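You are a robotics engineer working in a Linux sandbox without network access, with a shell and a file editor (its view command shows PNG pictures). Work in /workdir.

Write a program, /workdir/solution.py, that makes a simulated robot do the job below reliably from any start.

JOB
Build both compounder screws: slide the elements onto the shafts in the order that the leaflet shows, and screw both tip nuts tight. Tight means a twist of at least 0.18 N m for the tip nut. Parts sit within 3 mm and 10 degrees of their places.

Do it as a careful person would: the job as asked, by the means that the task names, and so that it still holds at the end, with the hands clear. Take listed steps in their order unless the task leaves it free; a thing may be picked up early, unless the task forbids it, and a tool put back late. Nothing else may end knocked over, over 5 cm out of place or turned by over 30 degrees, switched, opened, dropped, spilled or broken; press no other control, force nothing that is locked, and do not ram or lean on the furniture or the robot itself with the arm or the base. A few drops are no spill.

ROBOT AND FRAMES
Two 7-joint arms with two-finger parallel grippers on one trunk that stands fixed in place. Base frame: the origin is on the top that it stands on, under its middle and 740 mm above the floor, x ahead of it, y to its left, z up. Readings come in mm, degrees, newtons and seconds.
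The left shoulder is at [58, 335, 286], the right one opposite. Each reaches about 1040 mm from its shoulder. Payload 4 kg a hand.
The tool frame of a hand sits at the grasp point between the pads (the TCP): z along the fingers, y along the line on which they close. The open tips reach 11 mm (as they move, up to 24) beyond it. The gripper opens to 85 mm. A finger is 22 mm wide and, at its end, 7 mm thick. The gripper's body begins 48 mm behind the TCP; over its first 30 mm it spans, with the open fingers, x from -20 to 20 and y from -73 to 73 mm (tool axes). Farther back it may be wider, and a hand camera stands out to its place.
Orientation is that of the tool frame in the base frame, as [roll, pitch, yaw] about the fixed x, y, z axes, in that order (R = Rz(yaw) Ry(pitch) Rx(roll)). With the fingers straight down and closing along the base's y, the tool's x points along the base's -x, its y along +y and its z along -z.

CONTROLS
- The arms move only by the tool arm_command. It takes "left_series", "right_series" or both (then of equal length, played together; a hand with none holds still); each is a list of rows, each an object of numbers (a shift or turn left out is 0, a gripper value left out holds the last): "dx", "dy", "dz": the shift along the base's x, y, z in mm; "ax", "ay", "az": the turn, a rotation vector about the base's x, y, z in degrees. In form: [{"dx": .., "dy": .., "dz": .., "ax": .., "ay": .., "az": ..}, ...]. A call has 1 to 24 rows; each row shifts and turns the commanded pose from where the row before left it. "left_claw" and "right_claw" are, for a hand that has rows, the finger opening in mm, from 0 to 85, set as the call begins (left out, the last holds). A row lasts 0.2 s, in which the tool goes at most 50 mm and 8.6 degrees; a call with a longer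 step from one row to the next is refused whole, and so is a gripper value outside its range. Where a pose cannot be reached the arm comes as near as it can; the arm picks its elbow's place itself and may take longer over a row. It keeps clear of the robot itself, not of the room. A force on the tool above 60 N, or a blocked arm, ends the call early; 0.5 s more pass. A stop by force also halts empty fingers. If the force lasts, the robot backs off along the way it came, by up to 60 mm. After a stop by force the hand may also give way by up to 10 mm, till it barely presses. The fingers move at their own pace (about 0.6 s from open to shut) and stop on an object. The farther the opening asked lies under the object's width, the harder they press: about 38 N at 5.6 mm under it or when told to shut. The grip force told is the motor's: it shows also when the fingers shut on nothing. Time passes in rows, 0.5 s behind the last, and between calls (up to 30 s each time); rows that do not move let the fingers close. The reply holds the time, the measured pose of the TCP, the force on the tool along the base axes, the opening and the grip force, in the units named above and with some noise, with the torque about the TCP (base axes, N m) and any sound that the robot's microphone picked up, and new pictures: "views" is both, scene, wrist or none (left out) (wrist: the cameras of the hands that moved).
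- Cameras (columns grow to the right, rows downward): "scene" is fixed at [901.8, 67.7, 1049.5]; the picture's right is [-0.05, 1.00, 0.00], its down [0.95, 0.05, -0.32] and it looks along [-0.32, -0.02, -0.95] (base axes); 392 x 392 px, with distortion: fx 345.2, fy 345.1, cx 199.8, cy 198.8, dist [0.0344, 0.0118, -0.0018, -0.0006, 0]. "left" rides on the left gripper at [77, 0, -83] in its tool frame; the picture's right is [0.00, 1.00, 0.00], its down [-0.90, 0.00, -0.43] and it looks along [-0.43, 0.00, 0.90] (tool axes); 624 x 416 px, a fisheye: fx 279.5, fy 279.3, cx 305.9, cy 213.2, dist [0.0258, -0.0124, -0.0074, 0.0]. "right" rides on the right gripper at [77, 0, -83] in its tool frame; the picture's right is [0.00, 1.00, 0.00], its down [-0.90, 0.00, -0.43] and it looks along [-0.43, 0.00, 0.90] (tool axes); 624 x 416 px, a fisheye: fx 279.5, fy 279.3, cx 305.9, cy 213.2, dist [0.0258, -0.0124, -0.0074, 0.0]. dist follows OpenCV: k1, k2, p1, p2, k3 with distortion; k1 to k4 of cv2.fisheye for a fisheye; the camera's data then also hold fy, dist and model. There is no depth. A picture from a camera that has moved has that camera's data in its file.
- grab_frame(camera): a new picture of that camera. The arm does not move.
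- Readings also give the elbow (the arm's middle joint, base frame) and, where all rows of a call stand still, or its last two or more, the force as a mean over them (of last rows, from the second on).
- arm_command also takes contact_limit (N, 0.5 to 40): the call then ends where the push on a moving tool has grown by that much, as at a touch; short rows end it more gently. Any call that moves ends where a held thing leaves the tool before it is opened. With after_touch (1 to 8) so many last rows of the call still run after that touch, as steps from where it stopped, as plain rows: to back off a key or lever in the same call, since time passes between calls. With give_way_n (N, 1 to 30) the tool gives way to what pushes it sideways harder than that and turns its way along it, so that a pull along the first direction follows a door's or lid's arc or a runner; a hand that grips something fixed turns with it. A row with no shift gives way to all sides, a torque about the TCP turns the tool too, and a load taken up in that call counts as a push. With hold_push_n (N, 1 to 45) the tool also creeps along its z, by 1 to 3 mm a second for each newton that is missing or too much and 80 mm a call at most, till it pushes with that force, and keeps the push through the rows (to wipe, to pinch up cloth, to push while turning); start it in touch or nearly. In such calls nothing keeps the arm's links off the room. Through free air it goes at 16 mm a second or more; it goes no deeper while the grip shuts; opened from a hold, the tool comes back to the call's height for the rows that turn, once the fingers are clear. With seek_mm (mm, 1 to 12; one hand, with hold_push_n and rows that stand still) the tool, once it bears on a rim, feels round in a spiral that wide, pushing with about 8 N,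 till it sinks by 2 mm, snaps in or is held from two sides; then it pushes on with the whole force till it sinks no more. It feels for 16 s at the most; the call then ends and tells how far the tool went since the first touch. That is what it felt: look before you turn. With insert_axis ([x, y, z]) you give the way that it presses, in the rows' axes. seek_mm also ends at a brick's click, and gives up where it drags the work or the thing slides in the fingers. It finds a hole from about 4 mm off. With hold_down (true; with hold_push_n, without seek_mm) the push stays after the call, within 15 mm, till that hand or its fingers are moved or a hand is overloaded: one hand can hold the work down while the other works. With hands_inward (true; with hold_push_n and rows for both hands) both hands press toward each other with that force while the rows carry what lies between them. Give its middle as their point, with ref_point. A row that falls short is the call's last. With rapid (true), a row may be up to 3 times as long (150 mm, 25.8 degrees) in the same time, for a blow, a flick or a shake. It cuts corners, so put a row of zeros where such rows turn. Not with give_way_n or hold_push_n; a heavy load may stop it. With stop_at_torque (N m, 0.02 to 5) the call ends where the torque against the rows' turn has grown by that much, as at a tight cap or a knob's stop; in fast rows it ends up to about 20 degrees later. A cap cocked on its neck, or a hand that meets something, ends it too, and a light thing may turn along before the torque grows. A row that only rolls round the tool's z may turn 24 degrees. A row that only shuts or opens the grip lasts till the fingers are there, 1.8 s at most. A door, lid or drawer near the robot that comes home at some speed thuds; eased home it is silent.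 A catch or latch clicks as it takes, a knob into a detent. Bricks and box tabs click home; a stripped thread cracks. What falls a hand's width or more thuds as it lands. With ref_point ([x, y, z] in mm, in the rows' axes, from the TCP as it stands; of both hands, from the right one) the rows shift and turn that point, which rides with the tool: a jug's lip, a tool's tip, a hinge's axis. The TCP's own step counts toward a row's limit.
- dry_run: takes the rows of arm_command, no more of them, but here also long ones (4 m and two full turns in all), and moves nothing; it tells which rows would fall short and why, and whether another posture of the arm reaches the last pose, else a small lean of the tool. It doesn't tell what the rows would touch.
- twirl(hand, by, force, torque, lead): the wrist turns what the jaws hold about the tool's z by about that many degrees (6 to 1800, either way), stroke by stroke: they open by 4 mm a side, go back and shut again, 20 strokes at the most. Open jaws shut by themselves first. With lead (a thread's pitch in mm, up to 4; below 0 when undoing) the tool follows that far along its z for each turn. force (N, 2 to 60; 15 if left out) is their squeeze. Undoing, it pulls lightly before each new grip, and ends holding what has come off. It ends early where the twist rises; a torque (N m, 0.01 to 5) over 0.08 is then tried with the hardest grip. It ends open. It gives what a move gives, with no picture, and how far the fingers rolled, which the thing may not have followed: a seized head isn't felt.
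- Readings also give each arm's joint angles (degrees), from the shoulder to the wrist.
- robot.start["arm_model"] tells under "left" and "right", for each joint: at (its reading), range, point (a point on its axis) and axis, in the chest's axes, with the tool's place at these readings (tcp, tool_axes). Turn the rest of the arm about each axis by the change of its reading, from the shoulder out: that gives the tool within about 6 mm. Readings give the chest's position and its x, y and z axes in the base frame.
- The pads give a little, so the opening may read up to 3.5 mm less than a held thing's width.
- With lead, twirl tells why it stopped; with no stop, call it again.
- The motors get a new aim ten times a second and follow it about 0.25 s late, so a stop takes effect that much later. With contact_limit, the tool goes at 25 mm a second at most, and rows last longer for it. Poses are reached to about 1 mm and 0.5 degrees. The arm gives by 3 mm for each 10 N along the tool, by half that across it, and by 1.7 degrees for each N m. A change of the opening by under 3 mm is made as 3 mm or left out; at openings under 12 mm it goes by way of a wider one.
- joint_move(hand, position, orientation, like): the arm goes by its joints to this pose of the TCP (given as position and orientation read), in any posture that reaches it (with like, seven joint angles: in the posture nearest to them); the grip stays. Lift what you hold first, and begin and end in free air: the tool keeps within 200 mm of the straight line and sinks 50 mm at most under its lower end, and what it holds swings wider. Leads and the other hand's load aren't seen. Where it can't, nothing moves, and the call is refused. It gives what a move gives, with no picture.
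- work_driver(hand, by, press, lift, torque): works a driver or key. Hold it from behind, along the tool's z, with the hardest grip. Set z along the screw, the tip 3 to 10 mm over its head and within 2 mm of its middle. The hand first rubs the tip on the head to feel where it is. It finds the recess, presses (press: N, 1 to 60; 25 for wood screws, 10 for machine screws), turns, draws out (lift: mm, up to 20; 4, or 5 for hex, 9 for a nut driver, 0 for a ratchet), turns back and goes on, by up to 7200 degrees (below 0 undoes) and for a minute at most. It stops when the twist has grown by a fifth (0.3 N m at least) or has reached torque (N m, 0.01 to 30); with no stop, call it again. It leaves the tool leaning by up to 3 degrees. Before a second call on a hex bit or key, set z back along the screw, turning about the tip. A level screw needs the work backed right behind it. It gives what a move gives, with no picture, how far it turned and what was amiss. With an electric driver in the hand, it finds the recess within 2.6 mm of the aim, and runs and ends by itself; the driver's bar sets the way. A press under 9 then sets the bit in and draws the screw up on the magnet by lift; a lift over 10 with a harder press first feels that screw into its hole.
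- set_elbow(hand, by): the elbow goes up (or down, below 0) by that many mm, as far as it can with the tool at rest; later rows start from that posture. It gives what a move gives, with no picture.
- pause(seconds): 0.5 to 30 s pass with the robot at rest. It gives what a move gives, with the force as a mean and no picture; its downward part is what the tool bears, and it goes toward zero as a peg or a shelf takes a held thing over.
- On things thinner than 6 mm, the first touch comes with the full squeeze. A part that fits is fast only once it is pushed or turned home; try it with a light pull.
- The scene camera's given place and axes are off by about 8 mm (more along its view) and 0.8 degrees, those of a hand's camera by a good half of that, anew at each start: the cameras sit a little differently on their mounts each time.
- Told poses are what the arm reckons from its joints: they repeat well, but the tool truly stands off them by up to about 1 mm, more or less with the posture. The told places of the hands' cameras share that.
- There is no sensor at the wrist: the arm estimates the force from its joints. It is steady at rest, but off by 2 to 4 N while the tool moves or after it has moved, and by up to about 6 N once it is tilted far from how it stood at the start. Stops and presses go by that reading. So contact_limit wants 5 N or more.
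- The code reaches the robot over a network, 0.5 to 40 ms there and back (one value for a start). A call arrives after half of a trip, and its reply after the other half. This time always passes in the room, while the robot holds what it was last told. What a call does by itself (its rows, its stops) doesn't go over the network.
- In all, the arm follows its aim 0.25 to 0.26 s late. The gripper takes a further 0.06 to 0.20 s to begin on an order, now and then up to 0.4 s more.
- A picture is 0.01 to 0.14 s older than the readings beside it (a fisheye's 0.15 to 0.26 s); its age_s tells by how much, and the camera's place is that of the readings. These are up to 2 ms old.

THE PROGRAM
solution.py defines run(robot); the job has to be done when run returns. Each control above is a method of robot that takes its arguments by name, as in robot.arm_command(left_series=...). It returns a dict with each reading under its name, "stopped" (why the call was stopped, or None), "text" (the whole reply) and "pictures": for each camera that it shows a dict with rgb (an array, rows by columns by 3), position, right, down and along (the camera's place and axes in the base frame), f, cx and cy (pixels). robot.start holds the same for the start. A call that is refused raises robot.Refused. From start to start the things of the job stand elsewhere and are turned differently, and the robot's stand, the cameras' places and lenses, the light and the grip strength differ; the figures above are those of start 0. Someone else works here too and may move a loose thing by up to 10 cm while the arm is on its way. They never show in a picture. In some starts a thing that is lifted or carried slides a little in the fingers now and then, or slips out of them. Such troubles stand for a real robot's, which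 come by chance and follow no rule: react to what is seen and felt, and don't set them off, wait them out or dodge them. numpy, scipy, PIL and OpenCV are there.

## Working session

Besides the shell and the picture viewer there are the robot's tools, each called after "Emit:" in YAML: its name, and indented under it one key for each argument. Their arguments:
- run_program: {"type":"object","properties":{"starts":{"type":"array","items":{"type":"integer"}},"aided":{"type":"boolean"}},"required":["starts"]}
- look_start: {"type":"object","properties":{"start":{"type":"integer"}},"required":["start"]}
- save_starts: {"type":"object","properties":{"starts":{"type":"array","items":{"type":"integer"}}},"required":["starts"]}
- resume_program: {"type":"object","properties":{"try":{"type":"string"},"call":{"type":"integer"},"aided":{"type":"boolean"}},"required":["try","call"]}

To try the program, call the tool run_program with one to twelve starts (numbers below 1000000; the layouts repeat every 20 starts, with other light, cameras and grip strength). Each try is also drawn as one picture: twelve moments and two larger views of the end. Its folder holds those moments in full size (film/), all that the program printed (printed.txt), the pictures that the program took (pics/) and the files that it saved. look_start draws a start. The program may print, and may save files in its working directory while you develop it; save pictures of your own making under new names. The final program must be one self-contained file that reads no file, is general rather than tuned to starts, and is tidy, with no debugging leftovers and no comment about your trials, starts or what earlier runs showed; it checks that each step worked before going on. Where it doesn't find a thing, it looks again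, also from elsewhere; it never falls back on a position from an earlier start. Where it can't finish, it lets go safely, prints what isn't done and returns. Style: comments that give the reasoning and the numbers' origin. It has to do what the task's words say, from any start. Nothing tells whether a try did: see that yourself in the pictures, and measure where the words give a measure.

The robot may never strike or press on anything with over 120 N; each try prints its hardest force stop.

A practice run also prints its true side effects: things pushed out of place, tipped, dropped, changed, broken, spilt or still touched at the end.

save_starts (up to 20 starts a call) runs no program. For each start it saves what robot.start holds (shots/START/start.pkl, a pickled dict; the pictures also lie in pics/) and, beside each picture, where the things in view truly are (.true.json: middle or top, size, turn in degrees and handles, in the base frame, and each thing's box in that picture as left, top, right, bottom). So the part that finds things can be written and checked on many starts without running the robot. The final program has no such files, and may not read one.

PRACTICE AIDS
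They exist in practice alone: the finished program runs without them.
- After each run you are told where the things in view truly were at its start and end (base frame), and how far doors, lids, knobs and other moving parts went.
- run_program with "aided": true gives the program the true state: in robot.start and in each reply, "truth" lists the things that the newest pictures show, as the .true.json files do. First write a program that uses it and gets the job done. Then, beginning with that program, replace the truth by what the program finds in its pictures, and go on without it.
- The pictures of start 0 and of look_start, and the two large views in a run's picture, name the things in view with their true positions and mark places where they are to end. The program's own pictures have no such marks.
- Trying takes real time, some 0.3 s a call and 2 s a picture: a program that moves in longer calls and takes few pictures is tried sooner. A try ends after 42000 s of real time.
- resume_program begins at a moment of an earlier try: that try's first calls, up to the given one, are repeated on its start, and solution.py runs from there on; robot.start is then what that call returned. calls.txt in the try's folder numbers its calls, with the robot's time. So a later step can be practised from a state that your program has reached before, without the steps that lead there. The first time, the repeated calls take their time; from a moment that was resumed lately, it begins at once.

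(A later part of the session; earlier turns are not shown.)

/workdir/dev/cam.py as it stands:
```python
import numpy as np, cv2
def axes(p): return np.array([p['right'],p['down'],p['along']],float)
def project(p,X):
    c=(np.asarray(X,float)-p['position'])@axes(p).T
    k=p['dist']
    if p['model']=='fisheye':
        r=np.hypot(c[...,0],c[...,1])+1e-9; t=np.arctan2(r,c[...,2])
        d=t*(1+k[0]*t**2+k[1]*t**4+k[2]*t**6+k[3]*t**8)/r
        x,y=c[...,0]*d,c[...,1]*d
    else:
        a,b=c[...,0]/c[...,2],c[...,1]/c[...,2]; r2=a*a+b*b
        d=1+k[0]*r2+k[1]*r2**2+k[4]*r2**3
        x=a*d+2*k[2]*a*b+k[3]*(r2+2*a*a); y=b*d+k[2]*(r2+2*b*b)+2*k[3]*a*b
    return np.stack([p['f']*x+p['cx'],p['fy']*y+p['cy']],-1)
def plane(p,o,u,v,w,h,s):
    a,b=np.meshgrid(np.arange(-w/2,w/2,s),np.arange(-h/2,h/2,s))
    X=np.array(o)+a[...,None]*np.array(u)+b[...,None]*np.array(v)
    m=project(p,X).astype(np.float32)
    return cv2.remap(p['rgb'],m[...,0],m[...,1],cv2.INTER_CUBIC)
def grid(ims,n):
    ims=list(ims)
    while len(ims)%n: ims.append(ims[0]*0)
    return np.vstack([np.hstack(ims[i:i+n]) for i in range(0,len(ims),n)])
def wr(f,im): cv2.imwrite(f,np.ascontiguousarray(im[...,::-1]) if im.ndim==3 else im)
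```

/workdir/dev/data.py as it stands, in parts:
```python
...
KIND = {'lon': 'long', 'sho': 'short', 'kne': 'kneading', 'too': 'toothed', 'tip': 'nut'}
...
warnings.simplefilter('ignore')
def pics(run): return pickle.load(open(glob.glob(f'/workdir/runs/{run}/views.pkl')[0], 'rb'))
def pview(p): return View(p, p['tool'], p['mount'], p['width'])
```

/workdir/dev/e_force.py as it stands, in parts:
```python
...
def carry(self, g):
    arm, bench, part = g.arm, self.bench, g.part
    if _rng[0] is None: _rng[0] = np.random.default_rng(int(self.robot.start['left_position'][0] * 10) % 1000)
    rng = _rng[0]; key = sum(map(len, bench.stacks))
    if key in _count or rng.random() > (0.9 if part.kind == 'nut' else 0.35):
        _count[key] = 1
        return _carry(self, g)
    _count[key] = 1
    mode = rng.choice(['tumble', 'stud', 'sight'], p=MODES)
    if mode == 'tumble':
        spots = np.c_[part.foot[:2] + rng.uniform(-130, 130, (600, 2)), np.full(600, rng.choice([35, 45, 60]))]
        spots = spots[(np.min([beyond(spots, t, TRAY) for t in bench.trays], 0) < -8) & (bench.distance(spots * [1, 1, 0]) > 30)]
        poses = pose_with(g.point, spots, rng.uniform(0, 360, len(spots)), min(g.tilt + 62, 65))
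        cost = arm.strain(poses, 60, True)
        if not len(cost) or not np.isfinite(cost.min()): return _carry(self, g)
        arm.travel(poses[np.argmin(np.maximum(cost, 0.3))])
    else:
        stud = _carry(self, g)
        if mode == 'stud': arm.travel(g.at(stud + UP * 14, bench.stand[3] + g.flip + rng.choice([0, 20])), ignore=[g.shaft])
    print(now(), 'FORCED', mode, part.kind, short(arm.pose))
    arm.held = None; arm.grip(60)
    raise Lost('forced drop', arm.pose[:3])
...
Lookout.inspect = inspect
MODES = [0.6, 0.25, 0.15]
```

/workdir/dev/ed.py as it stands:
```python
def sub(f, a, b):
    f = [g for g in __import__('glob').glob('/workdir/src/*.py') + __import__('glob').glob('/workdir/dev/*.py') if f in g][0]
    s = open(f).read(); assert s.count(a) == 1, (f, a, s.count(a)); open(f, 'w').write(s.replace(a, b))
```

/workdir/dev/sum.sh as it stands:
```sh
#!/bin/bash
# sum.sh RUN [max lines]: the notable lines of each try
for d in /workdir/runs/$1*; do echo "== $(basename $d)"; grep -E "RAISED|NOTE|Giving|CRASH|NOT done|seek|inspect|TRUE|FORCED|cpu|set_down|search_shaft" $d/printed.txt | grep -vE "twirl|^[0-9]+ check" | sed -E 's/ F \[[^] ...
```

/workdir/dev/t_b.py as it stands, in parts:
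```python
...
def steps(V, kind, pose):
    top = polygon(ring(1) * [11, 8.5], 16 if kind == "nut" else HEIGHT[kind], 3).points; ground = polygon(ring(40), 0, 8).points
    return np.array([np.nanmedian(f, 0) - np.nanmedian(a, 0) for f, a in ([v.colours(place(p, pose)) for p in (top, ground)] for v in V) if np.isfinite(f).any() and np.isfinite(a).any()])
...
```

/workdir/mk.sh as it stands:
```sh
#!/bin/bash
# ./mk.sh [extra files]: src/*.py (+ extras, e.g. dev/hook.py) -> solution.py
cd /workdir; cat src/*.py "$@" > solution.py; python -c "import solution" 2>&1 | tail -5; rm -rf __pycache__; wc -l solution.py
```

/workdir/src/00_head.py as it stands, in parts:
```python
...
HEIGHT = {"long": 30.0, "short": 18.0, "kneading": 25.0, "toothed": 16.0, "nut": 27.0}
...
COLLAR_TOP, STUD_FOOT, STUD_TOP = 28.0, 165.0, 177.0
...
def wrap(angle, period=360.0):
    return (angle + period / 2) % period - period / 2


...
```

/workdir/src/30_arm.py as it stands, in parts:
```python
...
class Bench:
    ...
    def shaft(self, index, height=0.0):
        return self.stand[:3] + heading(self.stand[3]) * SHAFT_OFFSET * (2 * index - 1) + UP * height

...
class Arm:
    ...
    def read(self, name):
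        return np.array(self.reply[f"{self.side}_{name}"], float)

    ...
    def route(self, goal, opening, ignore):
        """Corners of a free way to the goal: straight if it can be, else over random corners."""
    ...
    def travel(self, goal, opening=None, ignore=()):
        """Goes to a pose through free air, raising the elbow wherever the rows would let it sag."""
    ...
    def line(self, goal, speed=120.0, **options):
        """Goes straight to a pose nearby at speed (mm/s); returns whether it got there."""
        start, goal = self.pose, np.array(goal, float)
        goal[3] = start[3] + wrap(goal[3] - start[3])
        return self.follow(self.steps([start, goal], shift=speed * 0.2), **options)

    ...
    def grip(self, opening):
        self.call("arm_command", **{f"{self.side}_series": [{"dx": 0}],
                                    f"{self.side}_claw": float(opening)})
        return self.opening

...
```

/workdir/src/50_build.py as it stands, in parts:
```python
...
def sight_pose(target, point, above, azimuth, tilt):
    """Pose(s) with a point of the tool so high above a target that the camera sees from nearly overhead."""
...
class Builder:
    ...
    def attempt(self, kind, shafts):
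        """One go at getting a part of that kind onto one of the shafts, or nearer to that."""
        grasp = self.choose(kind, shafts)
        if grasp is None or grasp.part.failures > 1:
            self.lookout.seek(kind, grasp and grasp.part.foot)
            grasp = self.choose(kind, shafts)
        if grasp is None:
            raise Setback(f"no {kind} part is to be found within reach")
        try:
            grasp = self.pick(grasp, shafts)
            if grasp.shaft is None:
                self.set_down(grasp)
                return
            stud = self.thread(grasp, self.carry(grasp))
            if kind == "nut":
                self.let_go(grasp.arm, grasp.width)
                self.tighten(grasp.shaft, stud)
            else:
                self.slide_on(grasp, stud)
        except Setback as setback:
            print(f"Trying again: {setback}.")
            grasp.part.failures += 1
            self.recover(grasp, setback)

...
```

Emit:
run_program:
  starts: [708,729,750,771,792,813,834,855]
  aided: true

```text
start 708: the program ran to its end; ended at 1018 s after 324 calls; force stops 0; side effects: none; picture: runs/018_start708/film.png
truly, at the start (base frame, mm): screw shaft stand middle [463.0, 152.0, 88.0], turned -145.0 degrees; long conveying element middle [244.0, -88.0, 19.0], turned -25.0 degrees; long conveying element middle [683.0, 229.0, 19.0], turned 51.0 degrees; short conveying element middle [299.0, -20.0, 13.0], turned 85.0 degrees; short conveying element middle [194.0, -180.0, 13.0], turned -3.0 degrees; kneading block middle [298.0, -176.0, 17.0], turned 84.0 degrees; kneading block middle [858.0, 338.0, 17.0], turned 105.0 degrees; long conveying element middle [389.0, -80.0, 19.0], turned 94.0 degrees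; long conveying element middle [704.0, 352.0, 19.0], turned 119.0 degrees; toothed mixing element middle [744.0, 292.0, 12.0], turned 128.0 degrees; toothed mixing element middle [775.0, 377.0, 12.0], turned 53.0 degrees; short conveying element middle [648.0, 313.0, 13.0], turned 152.0 degrees; short conveying element middle [341.0, -233.0, 13.0], turned 157.0 degrees; tip nut middle [746.0, 146.0, 18.0], turned -143.0 degrees; tip nut middle [254.0, -344.0, 14.0], turned 101.0 degrees; compounder screw leaflet middle [315.0, 295.0, 133.0], turned 47.0 degrees
truly, at the end (base frame, mm): screw shaft stand middle [463.0, 152.0, 88.0], turned -146.0 degrees; long conveying element middle [504.0, 181.0, 43.0], turned -142.0 degrees; long conveying element middle [504.0, 180.0, 116.0], turned 31.0 degrees; short conveying element middle [504.0, 180.0, 67.0], turned -144.0 degrees; short conveying element middle [422.0, 124.0, 156.0], turned -145.0 degrees; kneading block middle [422.0, 124.0, 88.0], turned 32.0 degrees; kneading block middle [504.0, 180.0, 88.0], turned 37.0 degrees; long conveying element middle [422.0, 124.0, 43.0], turned 32.0 degrees; long conveying element middle [422.0, 124.0, 116.0], turned -148.0 degrees; toothed mixing element middle [504.0, 181.0, 139.0], turned -145.0 degrees; toothed mixing element middle [422.0, 124.0, 139.0], turned -147.0 degrees; short conveying element middle [504.0, 181.0, 156.0], turned -144.0 degrees; short conveying element middle [422.0, 124.0, 67.0], turned 32.0 degrees; tip nut middle [422.0, 124.0, 178.0], turned -51.0 degrees; tip nut middle [504.0, 180.0, 178.0], turned -67.0 degrees; compounder screw leaflet middle [315.0, 295.0, 133.0], turned 47.0 degrees

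start 729: the program ran to its end; ended at 966 s after 303 calls; force stops 0; side effects: none; picture: runs/018_start729/film.png
truly, at the start (base frame, mm): screw shaft stand middle [430.0, 102.0, 88.0], turned 48.0 degrees; long conveying element middle [171.0, -107.0, 19.0], turned -84.0 degrees; long conveying element middle [585.0, 146.0, 15.0], turned -29.0 degrees; short conveying element middle [281.0, -254.0, 13.0], turned 161.0 degrees; short conveying element middle [127.0, -153.0, 13.0], turned 158.0 degrees; kneading block middle [287.0, -34.0, 17.0], turned -130.0 degrees; kneading block middle [758.0, 522.0, 13.0], turned -23.0 degrees; long conveying element middle [286.0, -131.0, 19.0], turned 27.0 degrees; long conveying element middle [767.0, 216.0, 19.0], turned 1.0 degrees; toothed mixing element middle [751.0, 304.0, 12.0], turned 172.0 degrees; toothed mixing element middle [817.0, 334.0, 12.0], turned 30.0 degrees; short conveying element middle [697.0, 189.0, 13.0], turned 172.0 degrees; short conveying element middle [401.0, -128.0, 13.0], turned 39.0 degrees; tip nut middle [694.0, 366.0, 18.0], turned -51.0 degrees; tip nut middle [297.0, -334.0, 14.0], turned -127.0 degrees; compounder screw leaflet middle [332.0, 306.0, 133.0], turned 56.0 degrees
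truly, at the end (base frame, mm): screw shaft stand middle [430.0, 102.0, 88.0], turned 48.0 degrees; long conveying element middle [397.0, 65.0, 116.0], turned 47.0 degrees; long conveying element middle [397.0, 65.0, 43.0], turned -135.0 degrees; short conveying element middle [397.0, 65.0, 67.0], turned 45.0 degrees; short conveying element middle [397.0, 65.0, 156.0], turned 47.0 degrees; kneading block middle [397.0, 65.0, 88.0], turned 50.0 degrees; kneading block middle [463.0, 139.0, 88.0], turned 51.0 degrees; long conveying element middle [463.0, 140.0, 43.0], turned -129.0 degrees; long conveying element middle [464.0, 140.0, 116.0], turned 44.0 degrees; toothed mixing element middle [463.0, 140.0, 139.0], turned -132.0 degrees; toothed mixing element middle [397.0, 65.0, 139.0], turned 45.0 degrees; short conveying element middle [463.0, 140.0, 156.0], turned -133.0 degrees; short conveying element middle [463.0, 140.0, 67.0], turned 50.0 degrees; tip nut middle [463.0, 139.0, 178.0], turned -22.0 degrees; tip nut middle [397.0, 65.0, 178.0], turned 116.0 degrees; compounder screw leaflet middle [332.0, 306.0, 133.0], turned 56.0 degrees

start 750: the program ran to its end; ended at 941 s after 304 calls; force stops 0; side effects: none; picture: runs/018_start750/film.png
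truly, at the start (base frame, mm): screw shaft stand middle [419.0, 110.0, 88.0], turned 51.0 degrees; long conveying element middle [305.0, -162.0, 19.0], turned 127.0 degrees; long conveying element middle [611.0, 305.0, 19.0], turned -122.0 degrees; short conveying element middle [364.0, -207.0, 13.0], turned 7.0 degrees; short conveying element middle [310.0, -327.0, 9.0], turned 70.0 degrees; kneading block middle [332.0, -78.0, 17.0], turned -97.0 degrees; kneading block middle [652.0, 431.0, 13.0], turned -125.0 degrees; long conveying element middle [264.0, -34.0, 19.0], turned -75.0 degrees; long conveying element middle [694.0, 365.0, 19.0], turned 26.0 degrees; toothed mixing element middle [776.0, 209.0, 12.0], turned -169.0 degrees; toothed mixing element middle [911.0, 269.0, 8.0], turned 147.0 degrees; short conveying element middle [679.0, 280.0, 13.0], turned 139.0 degrees; short conveying element middle [379.0, -124.0, 13.0], turned 60.0 degrees; tip nut middle [742.0, 323.0, 18.0], turned 104.0 degrees; tip nut middle [470.0, -172.0, 14.0], turned -91.0 degrees; compounder screw leaflet middle [260.0, 228.0, 133.0], turned 44.0 degrees
truly, at the end (base frame, mm): screw shaft stand middle [419.0, 110.0, 88.0], turned 51.0 degrees; long conveying element middle [451.0, 149.0, 43.0], turned 48.0 degrees; long conveying element middle [451.0, 149.0, 116.0], turned 47.0 degrees; short conveying element middle [388.0, 72.0, 67.0], turned -132.0 degrees; short conveying element middle [451.0, 149.0, 67.0], turned 47.0 degrees; kneading block middle [388.0, 72.0, 88.0], turned -125.0 degrees; kneading block middle [451.0, 149.0, 88.0], turned -133.0 degrees; long conveying element middle [388.0, 71.0, 43.0], turned -126.0 degrees; long conveying element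 middle [388.0, 71.0, 116.0], turned -127.0 degrees; toothed mixing element middle [388.0, 71.0, 139.0], turned 50.0 degrees; toothed mixing element middle [451.0, 149.0, 139.0], turned 49.0 degrees; short conveying element middle [388.0, 71.0, 156.0], turned 53.0 degrees; short conveying element middle [451.0, 149.0, 156.0], turned 50.0 degrees; tip nut middle [388.0, 72.0, 178.0], turned 157.0 degrees; tip nut middle [451.0, 149.0, 178.0], turned 168.0 degrees

start 771: the program ran to its end; ended at 1160 s after 383 calls; force stops 0; side effects: none; picture: runs/018_start771/film.png
truly, at the start (base frame, mm): screw shaft stand middle [412.0, 103.0, 88.0], turned 63.0 degrees; long conveying element middle [236.0, -41.0, 19.0], turned 162.0 degrees; long conveying element middle [635.0, 277.0, 19.0], turned -142.0 degrees; short conveying element middle [397.0, -118.0, 13.0], turned 24.0 degrees; short conveying element middle [159.0, -184.0, 13.0], turned 130.0 degrees; kneading block middle [211.0, -100.0, 17.0], turned 119.0 degrees; kneading block middle [663.0, 436.0, 13.0], turned -140.0 degrees; long conveying element middle [345.0, -61.0, 19.0], turned -106.0 degrees; long conveying element middle [726.0, 370.0, 19.0], turned 0.0 degrees; toothed mixing element middle [794.0, 233.0, 12.0], turned 61.0 degrees; toothed mixing element middle [821.0, 344.0, 12.0], turned -80.0 degrees; short conveying element middle [607.0, 111.0, 9.0], turned 58.0 degrees; short conveying element middle [286.0, -115.0, 13.0], turned 177.0 degrees; tip nut middle [724.0, 122.0, 18.0], turned 73.0 degrees; tip nut middle [272.0, -356.0, 14.0], turned -162.0 degrees; first element tray middle [260.0, -137.0, 6.0], turned 44.0 degrees
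truly, at the end (base frame, mm): screw shaft stand middle [412.0, 103.0, 88.0], turned 63.0 degrees; long conveying element middle [435.0, 148.0, 43.0], turned -120.0 degrees; long conveying element middle [389.0, 59.0, 116.0], turned 59.0 degrees; short conveying element middle [435.0, 148.0, 156.0], turned 59.0 degrees; short conveying element middle [389.0, 59.0, 156.0], turned -117.0 degrees; kneading block middle [435.0, 148.0, 88.0], turned -120.0 degrees; kneading block middle [389.0, 59.0, 88.0], turned -121.0 degrees; long conveying element middle [389.0, 59.0, 43.0], turned -113.0 degrees; long conveying element middle [435.0, 148.0, 116.0], turned -115.0 degrees; toothed mixing element middle [389.0, 59.0, 139.0], turned -118.0 degrees; toothed mixing element middle [435.0, 148.0, 139.0], turned 63.0 degrees; short conveying element middle [435.0, 148.0, 67.0], turned 62.0 degrees; short conveying element middle [389.0, 59.0, 67.0], turned -121.0 degrees; tip nut middle [389.0, 59.0, 178.0], turned 132.0 degrees; tip nut middle [435.0, 148.0, 178.0], turned 13.0 degrees; compounder screw leaflet middle [343.0, 332.0, 133.0], turned 41.0 degrees

start 792: the program ran to its end; ended at 1128 s after 368 calls; force stops 0; side effects: none; picture: runs/018_start792/film.png
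truly, at the start (base frame, mm): screw shaft stand middle [415.0, 101.0, 88.0], turned 50.0 degrees; long conveying element middle [351.0, -172.0, 19.0], turned 89.0 degrees; long conveying element middle [532.0, 218.0, 15.0], turned 166.0 degrees; short conveying element middle [190.0, -135.0, 13.0], turned 6.0 degrees; short conveying element middle [380.0, -260.0, 9.0], turned 87.0 degrees; kneading block middle [285.0, -192.0, 17.0], turned 71.0 degrees; kneading block middle [791.0, 365.0, 17.0], turned -90.0 degrees; long conveying element middle [294.0, -65.0, 19.0], turned -35.0 degrees; long conveying element middle [704.0, 335.0, 19.0], turned -153.0 degrees; toothed mixing element middle [797.0, 255.0, 12.0], turned -113.0 degrees; toothed mixing element middle [925.0, 293.0, 8.0], turned 3.0 degrees; short conveying element middle [692.0, 191.0, 13.0], turned 124.0 degrees; short conveying element middle [274.0, -6.0, 13.0], turned 170.0 degrees; tip nut middle [758.0, 300.0, 18.0], turned -171.0 degrees; tip nut middle [279.0, -353.0, 14.0], turned 5.0 degrees; compounder screw leaflet middle [323.0, 336.0, 133.0], turned 51.0 degrees
truly, at the end (base frame, mm): screw shaft stand middle [415.0, 101.0, 88.0], turned 50.0 degrees; long conveying element middle [383.0, 63.0, 43.0], turned 46.0 degrees; long conveying element middle [383.0, 63.0, 116.0], turned 52.0 degrees; short conveying element middle [383.0, 63.0, 156.0], turned 46.0 degrees; short conveying element middle [447.0, 139.0, 67.0], turned 54.0 degrees; kneading block middle [447.0, 139.0, 88.0], turned -133.0 degrees; kneading block middle [383.0, 63.0, 88.0], turned 51.0 degrees; long conveying element middle [447.0, 139.0, 43.0], turned -133.0 degrees; long conveying element middle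 [447.0, 139.0, 116.0], turned 49.0 degrees; toothed mixing element middle [448.0, 139.0, 139.0], turned 47.0 degrees; short conveying element middle [447.0, 139.0, 156.0], turned -134.0 degrees; short conveying element middle [383.0, 63.0, 67.0], turned 47.0 degrees; tip nut middle [447.0, 139.0, 178.0], turned 18.0 degrees; tip nut middle [383.0, 63.0, 178.0], turned -138.0 degrees; compounder screw leaflet middle [323.0, 336.0, 133.0], turned 51.0 degrees

start 813: the program ran to its end; ended at 1027 s after 333 calls; force stops 0; side effects: none; picture: runs/018_start813/film.png
truly, at the start (base frame, mm): screw shaft stand middle [432.0, -28.0, 88.0], turned 103.0 degrees; long conveying element middle [500.0, -213.0, 19.0], turned -134.0 degrees; long conveying element middle [536.0, 105.0, 15.0], turned -107.0 degrees; short conveying element middle [419.0, -220.0, 13.0], turned 18.0 degrees; short conveying element middle [654.0, -328.0, 9.0], turned -40.0 degrees; kneading block middle [491.0, -291.0, 17.0], turned 14.0 degrees; kneading block middle [501.0, 405.0, 17.0], turned 60.0 degrees; long conveying element middle [438.0, -374.0, 19.0], turned 140.0 degrees; long conveying element middle [548.0, 302.0, 19.0], turned -153.0 degrees; toothed mixing element middle [441.0, 378.0, 12.0], turned 60.0 degrees; toothed mixing element middle [571.0, 408.0, 12.0], turned -28.0 degrees; short conveying element middle [465.0, 141.0, 9.0], turned 23.0 degrees; short conveying element middle [567.0, -251.0, 13.0], turned 161.0 degrees; tip nut middle [605.0, 327.0, 18.0], turned 180.0 degrees; tip nut middle [558.0, -409.0, 18.0], turned 147.0 degrees; first element tray middle [505.0, -305.0, 6.0], turned 90.0 degrees
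truly, at the end (base frame, mm): screw shaft stand middle [432.0, -28.0, 88.0], turned 103.0 degrees; long conveying element middle [443.0, -77.0, 43.0], turned -80.0 degrees; long conveying element middle [420.0, 20.0, 43.0], turned 106.0 degrees; short conveying element middle [420.0, 20.0, 156.0], turned 104.0 degrees; short conveying element middle [443.0, -77.0, 67.0], turned 102.0 degrees; kneading block middle [420.0, 20.0, 88.0], turned -79.0 degrees; kneading block middle [443.0, -77.0, 88.0], turned -78.0 degrees; long conveying element middle [420.0, 20.0, 116.0], turned 103.0 degrees; long conveying element middle [443.0, -77.0, 116.0], turned 101.0 degrees; toothed mixing element middle [420.0, 20.0, 139.0], turned 103.0 degrees; toothed mixing element middle [443.0, -77.0, 139.0], turned -74.0 degrees; short conveying element middle [443.0, -77.0, 156.0], turned 104.0 degrees; short conveying element middle [420.0, 20.0, 67.0], turned 105.0 degrees; tip nut middle [443.0, -77.0, 178.0], turned -178.0 degrees; tip nut middle [420.0, 20.0, 178.0], turned 162.0 degrees; near end flap middle [450.0, -735.0, 1.0], turned to 150.0 degrees (shut 0.0, open 170.0)
truly, parts that move: near end flap turns from 0 (shut) to 170 (open) degrees: 150 at the start, 150 to 150 on the way, 150 at the end

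start 834: the program ran to its end; ended at 1014 s after 325 calls; force stops 0; side effects: none; picture: runs/018_start834/film.png
truly, at the start (base frame, mm): screw shaft stand middle [407.0, 111.0, 88.0], turned 45.0 degrees; long conveying element middle [291.0, -7.0, 19.0], turned -111.0 degrees; long conveying element middle [624.0, 99.0, 15.0], turned -58.0 degrees; short conveying element middle [289.0, -173.0, 13.0], turned 28.0 degrees; short conveying element middle [273.0, -354.0, 9.0], turned -7.0 degrees; kneading block middle [208.0, -113.0, 17.0], turned -155.0 degrees; kneading block middle [718.0, 438.0, 17.0], turned -103.0 degrees; long conveying element middle [311.0, -81.0, 19.0], turned 68.0 degrees; long conveying element middle [742.0, 335.0, 19.0], turned 48.0 degrees; toothed mixing element middle [800.0, 234.0, 12.0], turned 150.0 degrees; toothed mixing element middle [892.0, 327.0, 8.0], turned 45.0 degrees; short conveying element middle [632.0, 344.0, 13.0], turned -99.0 degrees; short conveying element middle [389.0, -113.0, 13.0], turned -69.0 degrees; tip nut middle [683.0, 311.0, 18.0], turned 171.0 degrees; tip nut middle [279.0, -258.0, 18.0], turned 45.0 degrees; compounder screw leaflet middle [322.0, 325.0, 133.0], turned 52.0 degrees
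truly, at the end (base frame, mm): screw shaft stand middle [407.0, 110.0, 88.0], turned 45.0 degrees; long conveying element middle [442.0, 146.0, 43.0], turned 41.0 degrees; long conveying element middle [372.0, 75.0, 116.0], turned -139.0 degrees; short conveying element middle [442.0, 146.0, 67.0], turned -132.0 degrees; short conveying element middle [372.0, 75.0, 156.0], turned -136.0 degrees; kneading block middle [442.0, 146.0, 88.0], turned 42.0 degrees; kneading block middle [372.0, 75.0, 88.0], turned 47.0 degrees; long conveying element middle [372.0, 75.0, 43.0], turned 48.0 degrees; long conveying element middle [442.0, 146.0, 116.0], turned -135.0 degrees; toothed mixing element middle [372.0, 75.0, 139.0], turned 46.0 degrees; toothed mixing element middle [442.0, 146.0, 139.0], turned 47.0 degrees; short conveying element middle [442.0, 146.0, 156.0], turned 42.0 degrees; short conveying element middle [372.0, 75.0, 67.0], turned -133.0 degrees; tip nut middle [442.0, 146.0, 178.0], turned -77.0 degrees; tip nut middle [372.0, 75.0, 178.0], turned -166.0 degrees; compounder screw leaflet middle [322.0, 325.0, 133.0], turned 52.0 degrees

start 855: the program ran to its end; ended at 1080 s after 356 calls; force stops 0; side effects: none; picture: runs/018_start855/film.png
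truly, at the start (base frame, mm): screw shaft stand middle [446.0, 116.0, 88.0], turned -132.0 degrees; long conveying element middle [406.0, -178.0, 19.0], turned 129.0 degrees; long conveying element middle [686.0, 235.0, 19.0], turned 117.0 degrees; short conveying element middle [220.0, -98.0, 13.0], turned -4.0 degrees; short conveying element middle [222.0, -208.0, 13.0], turned 42.0 degrees; kneading block middle [264.0, -138.0, 17.0], turned 136.0 degrees; kneading block middle [735.0, 426.0, 17.0], turned 76.0 degrees; long conveying element middle [172.0, -132.0, 19.0], turned -48.0 degrees; long conveying element middle [707.0, 330.0, 19.0], turned -33.0 degrees; toothed mixing element middle [644.0, 367.0, 12.0], turned -65.0 degrees; toothed mixing element middle [914.0, 276.0, 8.0], turned -60.0 degrees; short conveying element middle [606.0, 132.0, 9.0], turned 105.0 degrees; short conveying element middle [278.0, -16.0, 13.0], turned -14.0 degrees; tip nut middle [721.0, 158.0, 18.0], turned -134.0 degrees; tip nut middle [286.0, -341.0, 14.0], turned 18.0 degrees; first element tray middle [282.0, -155.0, 6.0], turned 42.0 degrees
truly, at the end (base frame, mm): screw shaft stand middle [446.0, 116.0, 88.0], turned -132.0 degrees; long conveying element middle [480.0, 153.0, 43.0], turned 46.0 degrees; long conveying element middle [413.0, 79.0, 116.0], turned -129.0 degrees; short conveying element middle [480.0, 153.0, 67.0], turned 46.0 degrees; short conveying element middle [413.0, 79.0, 67.0], turned 46.0 degrees; kneading block middle [480.0, 154.0, 88.0], turned 51.0 degrees; kneading block middle [413.0, 79.0, 88.0], turned -132.0 degrees; long conveying element middle [480.0, 153.0, 116.0], turned -130.0 degrees; long conveying element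 middle [413.0, 79.0, 43.0], turned 46.0 degrees; toothed mixing element middle [480.0, 153.0, 139.0], turned 47.0 degrees; toothed mixing element middle [413.0, 79.0, 139.0], turned -134.0 degrees; short conveying element middle [480.0, 153.0, 156.0], turned 44.0 degrees; short conveying element middle [413.0, 79.0, 156.0], turned 49.0 degrees; tip nut middle [480.0, 153.0, 178.0], turned 0.0 degrees; tip nut middle [413.0, 79.0, 178.0], turned 134.0 degrees; compounder screw leaflet middle [257.0, 243.0, 133.0], turned 45.0 degrees
```

```bash
cd /workdir; bash dev/sum.sh 018 20 170; for d in runs/018*; do grep twirl $d/printed.txt | sed -E "s/.*w [0-9.]+ (the twist at the wrist rose to the (torque))?.*rolled': ([0-9]+).*/\3\2/" | tr '\n' ' '; echo; done
```

```text
== 018_start708
777 seek (nut None) -> None
cpu 113 sim 1018 pics 64
== 018_start729
cpu 90 sim 966 pics 56
== 018_start750
cpu 90 sim 941 pics 56
== 018_start771
    NOTE 242 r arm_c [433.1, 147.5, 184.2] w 47.6  {'heard': 'thud'}
    NOTE 489 l arm_c [417.0, -11.4, 180.0] w 27.3  5 (left hand): the held thing left the tool; the commanded pose is no {'heard': 'thud'}
489 carry (<l short[397.7, -117.7, 4.0, 23.4]/0.45/0 az44 t0 l4 s1 f0>) RAISED Lost('the part slipped out of the fingers')
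551 inspect (short [425.0, -38.4, 0.0]) -> True
551 seek (short [417.0, -11.4, 180.0]) -> None
602 seek (short [385.4, -133.4, 4.0]) -> None
602 set_down (<r short[424.9, -38.1, 0.0, 237.9]/0.35/0/LEAN91m18 az418 t-10 l4 sNone f0.0>) -> None
    NOTE 895 l arm_c [450.4, 27.9, 209.1] w 17.9  14 (left hand): the held thing left the tool; the commanded pose is n {'heard': 'thud'}
895 carry (<l nut[723.9, 121.6, 4.0, 112.5]/0.17/0 az302 t10 l10 s0 f180>) RAISED Lost('the part slipped out of the fingers')
914 seek (nut [450.4, 27.9, 209.1]) -> None
cpu 127 sim 1160 pics 78
== 018_start792
356 pick (<l long[704.5, 335.1, 4.0, 27.0]/0.59/0 az367 t0 l4 s1 f180> (1)) RAISED Lost('the long part is not where it was seen')
376 seek (long [704.5, 335.1, 4.0]) -> None
    NOTE 541 l arm_c [192.0, -135.9, 89.1] w 27.6  3 (left hand): the held thing left the tool; the commanded pose is no 
541 pick (<l short[189.9, -135.3, 4.0, 6.4]/0.44/0 az166 t10 l4 s0 f0> (0)) RAISED Lost('the part slipped out of the fingers')
569 seek (short [192.0, -135.9, 89.1]) -> None
    NOTE 855 l arm_c [299.6, -276.4, 119.4] w 18.8  6 (left hand): the held thing left the tool; the commanded pose is no 
855 carry (<l nut[279.4, -352.2, 0.0, 45.0]/0.16/0 az255 t10 l4 s0 f180>) RAISED Lost('the part slipped out of the fingers')
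879 seek (nut [299.6, -276.4, 119.4]) -> None
cpu 123 sim 1128 pics 74
== 018_start813
    NOTE 180 r arm_c [499.2, -212.4, 94.8] w 25.3  3 (right hand): the held thing left the tool; the commanded pose is n 
180 pick (<r long[499.6, -212.9, 4.0, 46.9]/0.51/0 az277 t0 l10 s1 f0> (1)) RAISED Lost('the part slipped out of the fingers')
195 seek (long [499.2, -212.4, 94.8]) -> None
    NOTE 366 l arm_c [497.8, 192.0, 165.3] w 25.3  4 (left hand): the held thing left the tool; the commanded pose is no 
366 carry (<l long[547.8, 302.1, 4.0, 26.9]/0.55/0 az247 t0 l4 s1 f180>) RAISED Lost('the part slipped out of the fingers')
383 seek (long [497.8, 192.0, 165.3]) -> None
cpu 115 sim 1027 pics 68
== 018_start834
258 pick (<r kneading[207.9, -113.8, 4.0, 25.3]/0.49/0 az295 t10 l4 s0 f180> (0 1)) RAISED Lost('the kneading part is not where it was seen')
272 seek (kneading [207.9, -113.8, 4.0]) -> None
cpu 102 sim 1014 pics 62
== 018_start855
    NOTE 137 r arm_c [407.7, -178.7, 95.2] w 27.6  3 (right hand): the held thing left the tool; the commanded pose is n 
137 pick (<r long[406.0, -178.0, 4.0, 128.1]/0.51/0 az138 t10 l10 s1 f0> (0 1)) RAISED Lost('the part slipped out of the fingers')
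161 seek (long [407.7, -178.7, 95.2]) -> None
    NOTE 227 l arm_c [413.6, 79.0, 189.9] w 46.9  {'heard': 'thud'}
    NOTE 556 l arm_c [278.0, -16.9, 88.2] w 24.5  3 (left hand): the held thing left the tool; the commanded pose is no 
556 pick (<l short[278.0, -16.7, 4.0, 165.5]/0.43/0 az305 t0 l4 s0 f0> (0)) RAISED Lost('the part slipped out of the fingers')
578 seek (short [278.0, -16.9, 88.2]) -> None
cpu 114 sim 1080 pics 68
900 750 520torque 2torque 900 840 405torque 40 
870 900 373torque 1torque 900 840 399torque 17torque 
860 900 399torque 8torque 900 850 398torque 2torque 
860 900 373torque 40 900 840 416torque 40 
860 900 373torque 1torque 900 840 400torque 11torque 
900 900 336torque 2torque 900 740 502torque 2torque 
860 900 389torque 22torque 900 850 399torque 2torque 
900 760 485torque 40 900 830 438torque 1torque 
```

```bash
cd /workdir; cat > dev/t_hang.py <<'EOF'
from data import *
import re
R = []
for d in sorted(glob.glob('/workdir/runs/01[68]*')):
    L = pickle.load(open(d + '/views.pkl', 'rb')); T = open(d + '/printed.txt').read().split('\n')
    for p in L:
        if p['tag'] != 'carry': continue
        st = [t for t in p['truth'] if 'stand' in t['name']]
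        held = [t for t in p['truth'] if t['name'][:3] in KIND and t['centre'][2] > 195]
        if not st or not held or 'nut' in held[0]['name']: continue
        i = next((i for i, l in enumerate(T) if re.match(r'\d+ carry', l) and int(l.split()[0]) >= p['t'] - 0.6), None)
        j = next((j for j in range(i, len(T)) if ' slide_on' in T[j]))
        stops = sum('force on the tool' in l for l in T[i:j]); tilt = re.search(r' t(-?\d+) ', T[i]).group(1)
        R.append((stops, abs(wrap(held[0]['yaw'] - st[0]['yaw'], 180)), min(held[0]['tilt'], 180 - held[0]['tilt']), int(tilt), list(HEIGHT).index(KIND[held[0]['name'][:3]])))
R = np.array(R)
for lo, hi in ((0, 0), (1, 1), (2, 2), (3, 99)):
    X = R[(R[:, 0] >= lo) & (R[:, 0] <= hi)]
    print(lo, len(X), 'yaw', np.bincount(X[:, 1].clip(0, 12).astype(int)), 'lean', np.bincount(X[:, 2].astype(int)), 'kinds', np.bincount(X[:, 4].astype(int)))
print(R[R[:, 0] >= 2].astype(int).tolist())
EOF
python dev/t_hang.py; for s in 792 834; do grep -B2 -A4 -m1 "not where" runs/018_start$s/printed.txt | grep -v "^   parts" | cut -c1-150; grep -A7 -m1 "not where" runs/018_start$s/printed.txt | grep -m1 "^   parts" | grep -oE "(long|kneading)\[[^]]*\]/[0-9.]+/[0-9]" | tr '\n' ' '; echo; done
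```

```text
0 101 yaw [37 53  6  2  3] lean [96  5] kinds [32 32 18 19]
1 7 yaw [2 5] lean [6 1] kinds [3 3 0 1]
2 9 yaw [4 4 0 0 0 0 1] lean [8 1] kinds [3 4 0 2]
3 6 yaw [1 3 1 0 0 0 0 0 0 1] lean [4 0 1 0 1] kinds [2 1 2 1]
[[4, 2, 0, 10, 0], [2, 1, 0, 10, 1], [2, 1, 0, 0, 1], [6, 0, 0, 0, 2], [2, 0, 0, 30, 3], [2, 0, 1, 10, 1], [2, 1, 0, 0, 0], [2, 0, 0, 0, 1], [4, 1, 2, 20, 2], [6, 1, 4, 40, 3], [2, 1, 0, 0, 3], [2, 0, 0, 0, 0], [2, 6, 0, 0, 0], [3, 9, 0, 10, 1], [6, 1, 0, 0, 0]]
346 choose (long (1)) -> <l long[704.1, 335.0, 4.0, 28.0]/0.59/0 az368 t0 l4 s1 f180>
353 check (long[704.5, 335.1, 4.0, 27.0]/0.59/0 (v) (12 12 0 90)) -> None
356 check (long[704.5, 335.1, 4.0, 27.0]/0.59/0 (v v) (1.50 1.50 0 5)) RAISED Lost('the long part is not where it was seen')
356 pick (<l long[704.5, 335.1, 4.0, 27.0]/0.59/0 az367 t0 l4 s1 f180> (1)) RAISED Lost('the long part is not where it was seen')
Trying again: the long part is not where it was seen.
376 scan ((v v v v) [704.5, 335.1, 0.0] 200) -> None
long[788.5, 351.9, 4.0, 23.5]/0.54/0 
251 choose (kneading (0 1)) -> <r kneading[208.0, -113.6, 4.0, 24.9]/0.49/0 az295 t10 l4 s0 f180>
256 check (kneading[207.9, -113.8, 4.0, 25.3]/0.49/0 (v) (12 12 0 90)) -> None
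258 check (kneading[207.9, -113.8, 4.0, 25.3]/0.49/0 (v v) (1.50 1.50 0 5)) RAISED Lost('the kneading part is not where it was seen')
258 pick (<r kneading[207.9, -113.8, 4.0, 25.3]/0.49/0 az295 t10 l4 s0 f180> (0 1)) RAISED Lost('the kneading part is not where it was seen')
Trying again: the kneading part is not where it was seen.
272 scan ((v v v v) [207.9, -113.8, 0.0] 200) -> None
long[742.4, 334.4, 4.0, 48.4]/0.63/0 long[623.5, 97.8, 0.0, 122.8]/0.60/0 kneading[185.7, -185.5, 4.0, 25.7]/0.59/0 kneading[718.3, 437.8, 4.0, 78.2]/0.47/0 
```

```bash
cd /workdir && python - <<'EOF'
import sys; sys.path.insert(0, '/workdir/dev')
from ed import sub
sub('e_force', "rng.choice(['tumble', 'stud', 'sight'], p=MODES)", "rng.choice(['tumble', 'stud', 'sight', 'mid'], p=MODES)")
sub('e_force', "MODES = [0.6, 0.25, 0.15]", "MODES = [0.0, 0.1, 0.2, 0.7]")
sub('e_force', "(0.9 if part.kind == 'nut' else 0.35)", "(1 if part.kind == 'nut' else 0.6)")
sub('e_force', '''    else:
        stud = _carry''', '''    elif mode == 'mid':
        goal = sight_pose(bench.shaft(g.shaft, STUD_TOP), g.point, 30, bench.stand[3] + g.flip + g.twist, g.tilt)
        poses = arm.steps(arm.route(goal, 40, ()), shift=10)
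        d = np.cumsum(np.linalg.norm(np.diff(poses[:, :3], axis=0), axis=1))
        arm.travel(poses[np.searchsorted(d, d[-1] * rng.uniform(0.45, 0.98))])
    else:
        stud = _carry''')
sub('e_force', "arm.held = None; arm.grip(60)", "arm.held = None; arm.line(arm.pose + [*rng.uniform(-12, 12, 2), 12, 0, 0], 40, **{arm.side + '_claw': g.width + 8})")
EOF
bash mk.sh dev/hook.py dev/e_force.py
```

```text
1666 solution.py
```

Emit:
run_program:
  starts: [864,876,897,918,939]
  aided: true

```text
start 864: the program ran to its end; ended at 2533 s after 1057 calls; force stops 0; side effects: cs long01 was dropped, not set down; cs long31 was dropped, not set down; cs knead21 was dropped, not set down; cs short11 was dropped, not set down; cs long00 was dropped, not set down; picture: runs/019_start864/film.png
truly, at the start (base frame, mm): screw shaft stand middle [412.0, 89.0, 88.0], turned -143.0 degrees; long conveying element middle [379.0, -182.0, 19.0], turned -74.0 degrees; long conveying element middle [625.0, 302.0, 19.0], turned -139.0 degrees; short conveying element middle [267.0, -46.0, 13.0], turned -69.0 degrees; short conveying element middle [161.0, -141.0, 13.0], turned -17.0 degrees; kneading block middle [429.0, -133.0, 17.0], turned -47.0 degrees; kneading block middle [849.0, 326.0, 17.0], turned 59.0 degrees; long conveying element middle [308.0, -153.0, 19.0], turned 113.0 degrees; long conveying element middle [700.0, 331.0, 19.0], turned -125.0 degrees; toothed mixing element middle [640.0, 360.0, 12.0], turned 132.0 degrees; toothed mixing element middle [822.0, 184.0, 8.0], turned 164.0 degrees; short conveying element middle [595.0, 237.0, 13.0], turned 99.0 degrees; short conveying element middle [260.0, -197.0, 13.0], turned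 -56.0 degrees; tip nut middle [751.0, 158.0, 18.0], turned 106.0 degrees; tip nut middle [247.0, -335.0, 14.0], turned -64.0 degrees; compounder screw leaflet middle [323.0, 292.0, 133.0], turned 44.0 degrees
truly, at the end (base frame, mm): screw shaft stand middle [412.0, 89.0, 88.0], turned -143.0 degrees; long conveying element middle [409.0, 2.0, 17.0], turned 85.0 degrees; long conveying element middle [451.0, 119.0, 116.0], turned -142.0 degrees; short conveying element middle [267.0, -46.0, 13.0], turned -69.0 degrees; short conveying element middle [421.0, 92.0, 28.0], turned 44.0 degrees; kneading block middle [452.0, 119.0, 89.0], turned -141.0 degrees; kneading block middle [372.0, 59.0, 89.0], turned -139.0 degrees; long conveying element middle [451.0, 119.0, 43.0], turned 34.0 degrees; long conveying element middle [372.0, 59.0, 43.0], turned -147.0 degrees; toothed mixing element middle [640.0, 360.0, 12.0], turned 132.0 degrees; toothed mixing element middle [822.0, 184.0, 8.0], turned 164.0 degrees; short conveying element middle [372.0, 59.0, 67.0], turned -139.0 degrees; short conveying element middle [452.0, 119.0, 67.0], turned -139.0 degrees; tip nut middle [751.0, 158.0, 18.0], turned 106.0 degrees; tip nut middle [247.0, -335.0, 14.0], turned -64.0 degrees; compounder screw leaflet middle [323.0, 292.0, 133.0], turned 44.0 degrees

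start 876: the program ran to its end; ended at 2535 s after 1016 calls; force stops 0; side effects: cs mix40 on the floor; cs long31 was dropped, not set down; cs short10 was dropped, not set down; cs long00 was dropped, not set down; cs mix40 was dropped, not set down; picture: runs/019_start876/film.png
truly, at the start (base frame, mm): screw shaft stand middle [443.0, 125.0, 88.0], turned 53.0 degrees; long conveying element middle [279.0, -176.0, 19.0], turned -96.0 degrees; long conveying element middle [633.0, 152.0, 15.0], turned 38.0 degrees; short conveying element middle [254.0, -49.0, 13.0], turned -86.0 degrees; short conveying element middle [404.0, -238.0, 9.0], turned 160.0 degrees; kneading block middle [184.0, -154.0, 17.0], turned -39.0 degrees; kneading block middle [680.0, 397.0, 17.0], turned 60.0 degrees; long conveying element middle [371.0, -78.0, 19.0], turned 52.0 degrees; long conveying element middle [640.0, 328.0, 19.0], turned 60.0 degrees; toothed mixing element middle [800.0, 304.0, 12.0], turned 4.0 degrees; toothed mixing element middle [769.0, 440.0, 8.0], turned 117.0 degrees; short conveying element middle [711.0, 271.0, 13.0], turned -122.0 degrees; short conveying element middle [321.0, -236.0, 13.0], turned -10.0 degrees; tip nut middle [730.0, 184.0, 18.0], turned 60.0 degrees; tip nut middle [141.0, -227.0, 14.0], turned 114.0 degrees; compounder screw leaflet middle [234.0, 224.0, 133.0], turned 48.0 degrees
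truly, at the end (base frame, mm): screw shaft stand middle [443.0, 125.0, 88.0], turned 53.0 degrees; long conveying element middle [413.0, 85.0, 116.0], turned 55.0 degrees; long conveying element middle [473.0, 165.0, 43.0], turned 57.0 degrees; short conveying element middle [473.0, 165.0, 67.0], turned -123.0 degrees; short conveying element middle [404.0, -238.0, 9.0], turned 160.0 degrees; kneading block middle [473.0, 165.0, 89.0], turned -124.0 degrees; kneading block middle [413.0, 85.0, 89.0], turned -130.0 degrees; long conveying element middle [413.0, 85.0, 43.0], turned -130.0 degrees; long conveying element middle [473.0, 165.0, 116.0], turned 55.0 degrees; toothed mixing element middle [413.0, 85.0, 139.0], turned -127.0 degrees; short conveying element middle [413.0, 85.0, 67.0], turned 52.0 degrees; short conveying element middle [321.0, -236.0, 13.0], turned -10.0 degrees; tip nut middle [730.0, 184.0, 18.0], turned 60.0 degrees; tip nut middle [141.0, -227.0, 14.0], turned 114.0 degrees

start 897: the program ran to its end; ended at 1869 s after 702 calls; force stops 0; side effects: cs tip0 was dropped, not set down; cs knead21 was dropped, not set down; cs short51 was dropped, not set down; cs short11 was dropped, not set down; cs mix40 was dropped, not set down; cs long00 was dropped, not set down; picture: runs/019_start897/film.png
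truly, at the start (base frame, mm): screw shaft stand middle [435.0, 121.0, 88.0], turned -109.0 degrees; long conveying element middle [185.0, -157.0, 19.0], turned -147.0 degrees; long conveying element middle [617.0, 134.0, 15.0], turned -143.0 degrees; short conveying element middle [275.0, -61.0, 13.0], turned 23.0 degrees; short conveying element middle [282.0, -264.0, 13.0], turned 7.0 degrees; kneading block middle [267.0, -154.0, 17.0], turned 159.0 degrees; kneading block middle [752.0, 112.0, 13.0], turned -48.0 degrees; long conveying element middle [383.0, -119.0, 19.0], turned -24.0 degrees; long conveying element middle [817.0, 250.0, 19.0], turned 146.0 degrees; toothed mixing element middle [758.0, 279.0, 12.0], turned 154.0 degrees; toothed mixing element middle [780.0, 368.0, 12.0], turned 66.0 degrees; short conveying element middle [586.0, 263.0, 13.0], turned -107.0 degrees; short conveying element middle [381.0, -197.0, 13.0], turned 56.0 degrees; tip nut middle [727.0, 174.0, 18.0], turned -67.0 degrees; tip nut middle [279.0, -361.0, 14.0], turned 45.0 degrees; first element tray middle [282.0, -153.0, 6.0], turned 46.0 degrees
truly, at the end (base frame, mm): screw shaft stand middle [435.0, 121.0, 88.0], turned -109.0 degrees; long conveying element middle [451.0, 168.0, 116.0], turned -109.0 degrees; long conveying element middle [419.0, 73.0, 43.0], turned -107.0 degrees; short conveying element middle [451.0, 168.0, 67.0], turned -112.0 degrees; short conveying element middle [451.0, 168.0, 156.0], turned 67.0 degrees; kneading block middle [451.0, 168.0, 88.0], turned -109.0 degrees; kneading block middle [419.0, 73.0, 88.0], turned 73.0 degrees; long conveying element middle [451.0, 168.0, 43.0], turned -111.0 degrees; long conveying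 element middle [419.0, 73.0, 116.0], turned -112.0 degrees; toothed mixing element middle [419.0, 73.0, 139.0], turned 67.0 degrees; toothed mixing element middle [451.0, 168.0, 139.0], turned 69.0 degrees; short conveying element middle [419.0, 73.0, 156.0], turned -113.0 degrees; short conveying element middle [419.0, 73.0, 67.0], turned 68.0 degrees; tip nut middle [451.0, 168.0, 178.0], turned 36.0 degrees; tip nut middle [419.0, 73.0, 178.0], turned -155.0 degrees

start 918: the program ran to its end; ended at 603 s after 254 calls; force stops 0; side effects: cs long00 was dropped, not set down; cs knead21 was dropped, not set down; cs short11 was dropped, not set down; picture: runs/019_start918/film.png
truly, at the start (base frame, mm): screw shaft stand middle [450.0, 146.0, 88.0], turned 29.0 degrees; long conveying element middle [260.0, -102.0, 19.0], turned 7.0 degrees; long conveying element middle [708.0, 243.0, 19.0], turned 20.0 degrees; short conveying element middle [420.0, -121.0, 13.0], turned 122.0 degrees; short conveying element middle [136.0, -220.0, 9.0], turned 179.0 degrees; kneading block middle [286.0, -19.0, 17.0], turned -69.0 degrees; kneading block middle [766.0, 456.0, 13.0], turned -49.0 degrees; long conveying element middle [338.0, -83.0, 19.0], turned -151.0 degrees; long conveying element middle [660.0, 379.0, 19.0], turned -102.0 degrees; toothed mixing element middle [777.0, 237.0, 12.0], turned 49.0 degrees; toothed mixing element middle [758.0, 375.0, 12.0], turned 176.0 degrees; short conveying element middle [597.0, 129.0, 9.0], turned -42.0 degrees; short conveying element middle [310.0, -232.0, 13.0], turned -144.0 degrees; tip nut middle [723.0, 140.0, 18.0], turned -134.0 degrees; tip nut middle [211.0, -201.0, 18.0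], turned -35.0 degrees; compounder screw leaflet middle [288.0, 272.0, 133.0], turned 39.0 degrees
truly, at the end (base frame, mm): screw shaft stand middle [450.0, 146.0, 88.0], turned 29.0 degrees; long conveying element middle [314.0, 82.0, 17.0], turned -115.0 degrees; long conveying element middle [494.0, 171.0, 43.0], turned -150.0 degrees; short conveying element middle [420.0, -121.0, 13.0], turned 122.0 degrees; short conveying element middle [228.0, -9.0, 19.0], turned 155.0 degrees; kneading block middle [494.0, 170.0, 89.0], turned -152.0 degrees; kneading block middle [373.0, 182.0, 13.0], turned -132.0 degrees; long conveying element middle [407.0, 122.0, 43.0], turned 26.0 degrees; long conveying element middle [660.0, 379.0, 19.0], turned -102.0 degrees; toothed mixing element middle [777.0, 237.0, 12.0], turned 49.0 degrees; toothed mixing element middle [758.0, 375.0, 12.0], turned 176.0 degrees; short conveying element middle [494.0, 170.0, 67.0], turned -155.0 degrees; short conveying element middle [407.0, 122.0, 67.0], turned 31.0 degrees; tip nut middle [723.0, 140.0, 18.0], turned -134.0 degrees; tip nut middle [211.0, -201.0, 18.0], turned -35.0 degrees; compounder screw leaflet middle [286.0, 275.0, 133.0], turned 39.0 degrees

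start 939: the program ran to its end; ended at 1642 s after 620 calls; force stops 0; side effects: cs long30 was dropped, not set down; cs knead21 was dropped, not set down; cs long00 was dropped, not set down; cs short10 was dropped, not set down; picture: runs/019_start939/film.png
truly, at the start (base frame, mm): screw shaft stand middle [441.0, 112.0, 88.0], turned -157.0 degrees; long conveying element middle [230.0, -95.0, 19.0], turned 45.0 degrees; long conveying element middle [703.0, 264.0, 19.0], turned -85.0 degrees; short conveying element middle [301.0, -210.0, 13.0], turned 30.0 degrees; short conveying element middle [174.0, -156.0, 13.0], turned 80.0 degrees; kneading block middle [386.0, -124.0, 17.0], turned -127.0 degrees; kneading block middle [670.0, 449.0, 13.0], turned -39.0 degrees; long conveying element middle [271.0, -136.0, 19.0], turned -103.0 degrees; long conveying element middle [736.0, 360.0, 19.0], turned 117.0 degrees; toothed mixing element middle [767.0, 230.0, 12.0], turned 45.0 degrees; toothed mixing element middle [808.0, 313.0, 12.0], turned 143.0 degrees; short conveying element middle [626.0, 135.0, 9.0], turned -45.0 degrees; short conveying element middle [272.0, -41.0, 13.0], turned -100.0 degrees; tip nut middle [711.0, 173.0, 18.0], turned 45.0 degrees; tip nut middle [395.0, -246.0, 14.0], turned -155.0 degrees; compounder screw leaflet middle [301.0, 273.0, 133.0], turned 44.0 degrees
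truly, at the end (base frame, mm): screw shaft stand middle [441.0, 112.0, 88.0], turned -157.0 degrees; long conveying element middle [335.0, -68.0, 19.0], turned 26.0 degrees; long conveying element middle [395.0, 92.0, 43.0], turned 22.0 degrees; short conveying element middle [267.0, -64.0, 13.0], turned -167.0 degrees; short conveying element middle [487.0, 132.0, 67.0], turned 21.0 degrees; kneading block middle [487.0, 132.0, 89.0], turned 20.0 degrees; kneading block middle [566.0, 722.0, 17.0], turned 117.0 degrees; long conveying element middle [487.0, 132.0, 43.0], turned 21.0 degrees; long conveying element middle [736.0, 360.0, 19.0], turned 117.0 degrees; toothed mixing element middle [767.0, 230.0, 12.0], turned 45.0 degrees; toothed mixing element middle [808.0, 313.0, 12.0], turned 143.0 degrees; short conveying element middle [626.0, 135.0, 9.0], turned -45.0 degrees; short conveying element middle [395.0, 92.0, 67.0], turned 22.0 degrees; tip nut middle [711.0, 173.0, 18.0], turned 45.0 degrees; tip nut middle [395.0, -246.0, 14.0], turned -155.0 degrees; compounder screw leaflet middle [299.0, 275.0, 133.0], turned 45.0 degrees
truly, parts that move: near end flap turns from 0 (shut) to 170 (open) degrees: 150 at the start, 150 to 150 on the way, 150 at the end
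```

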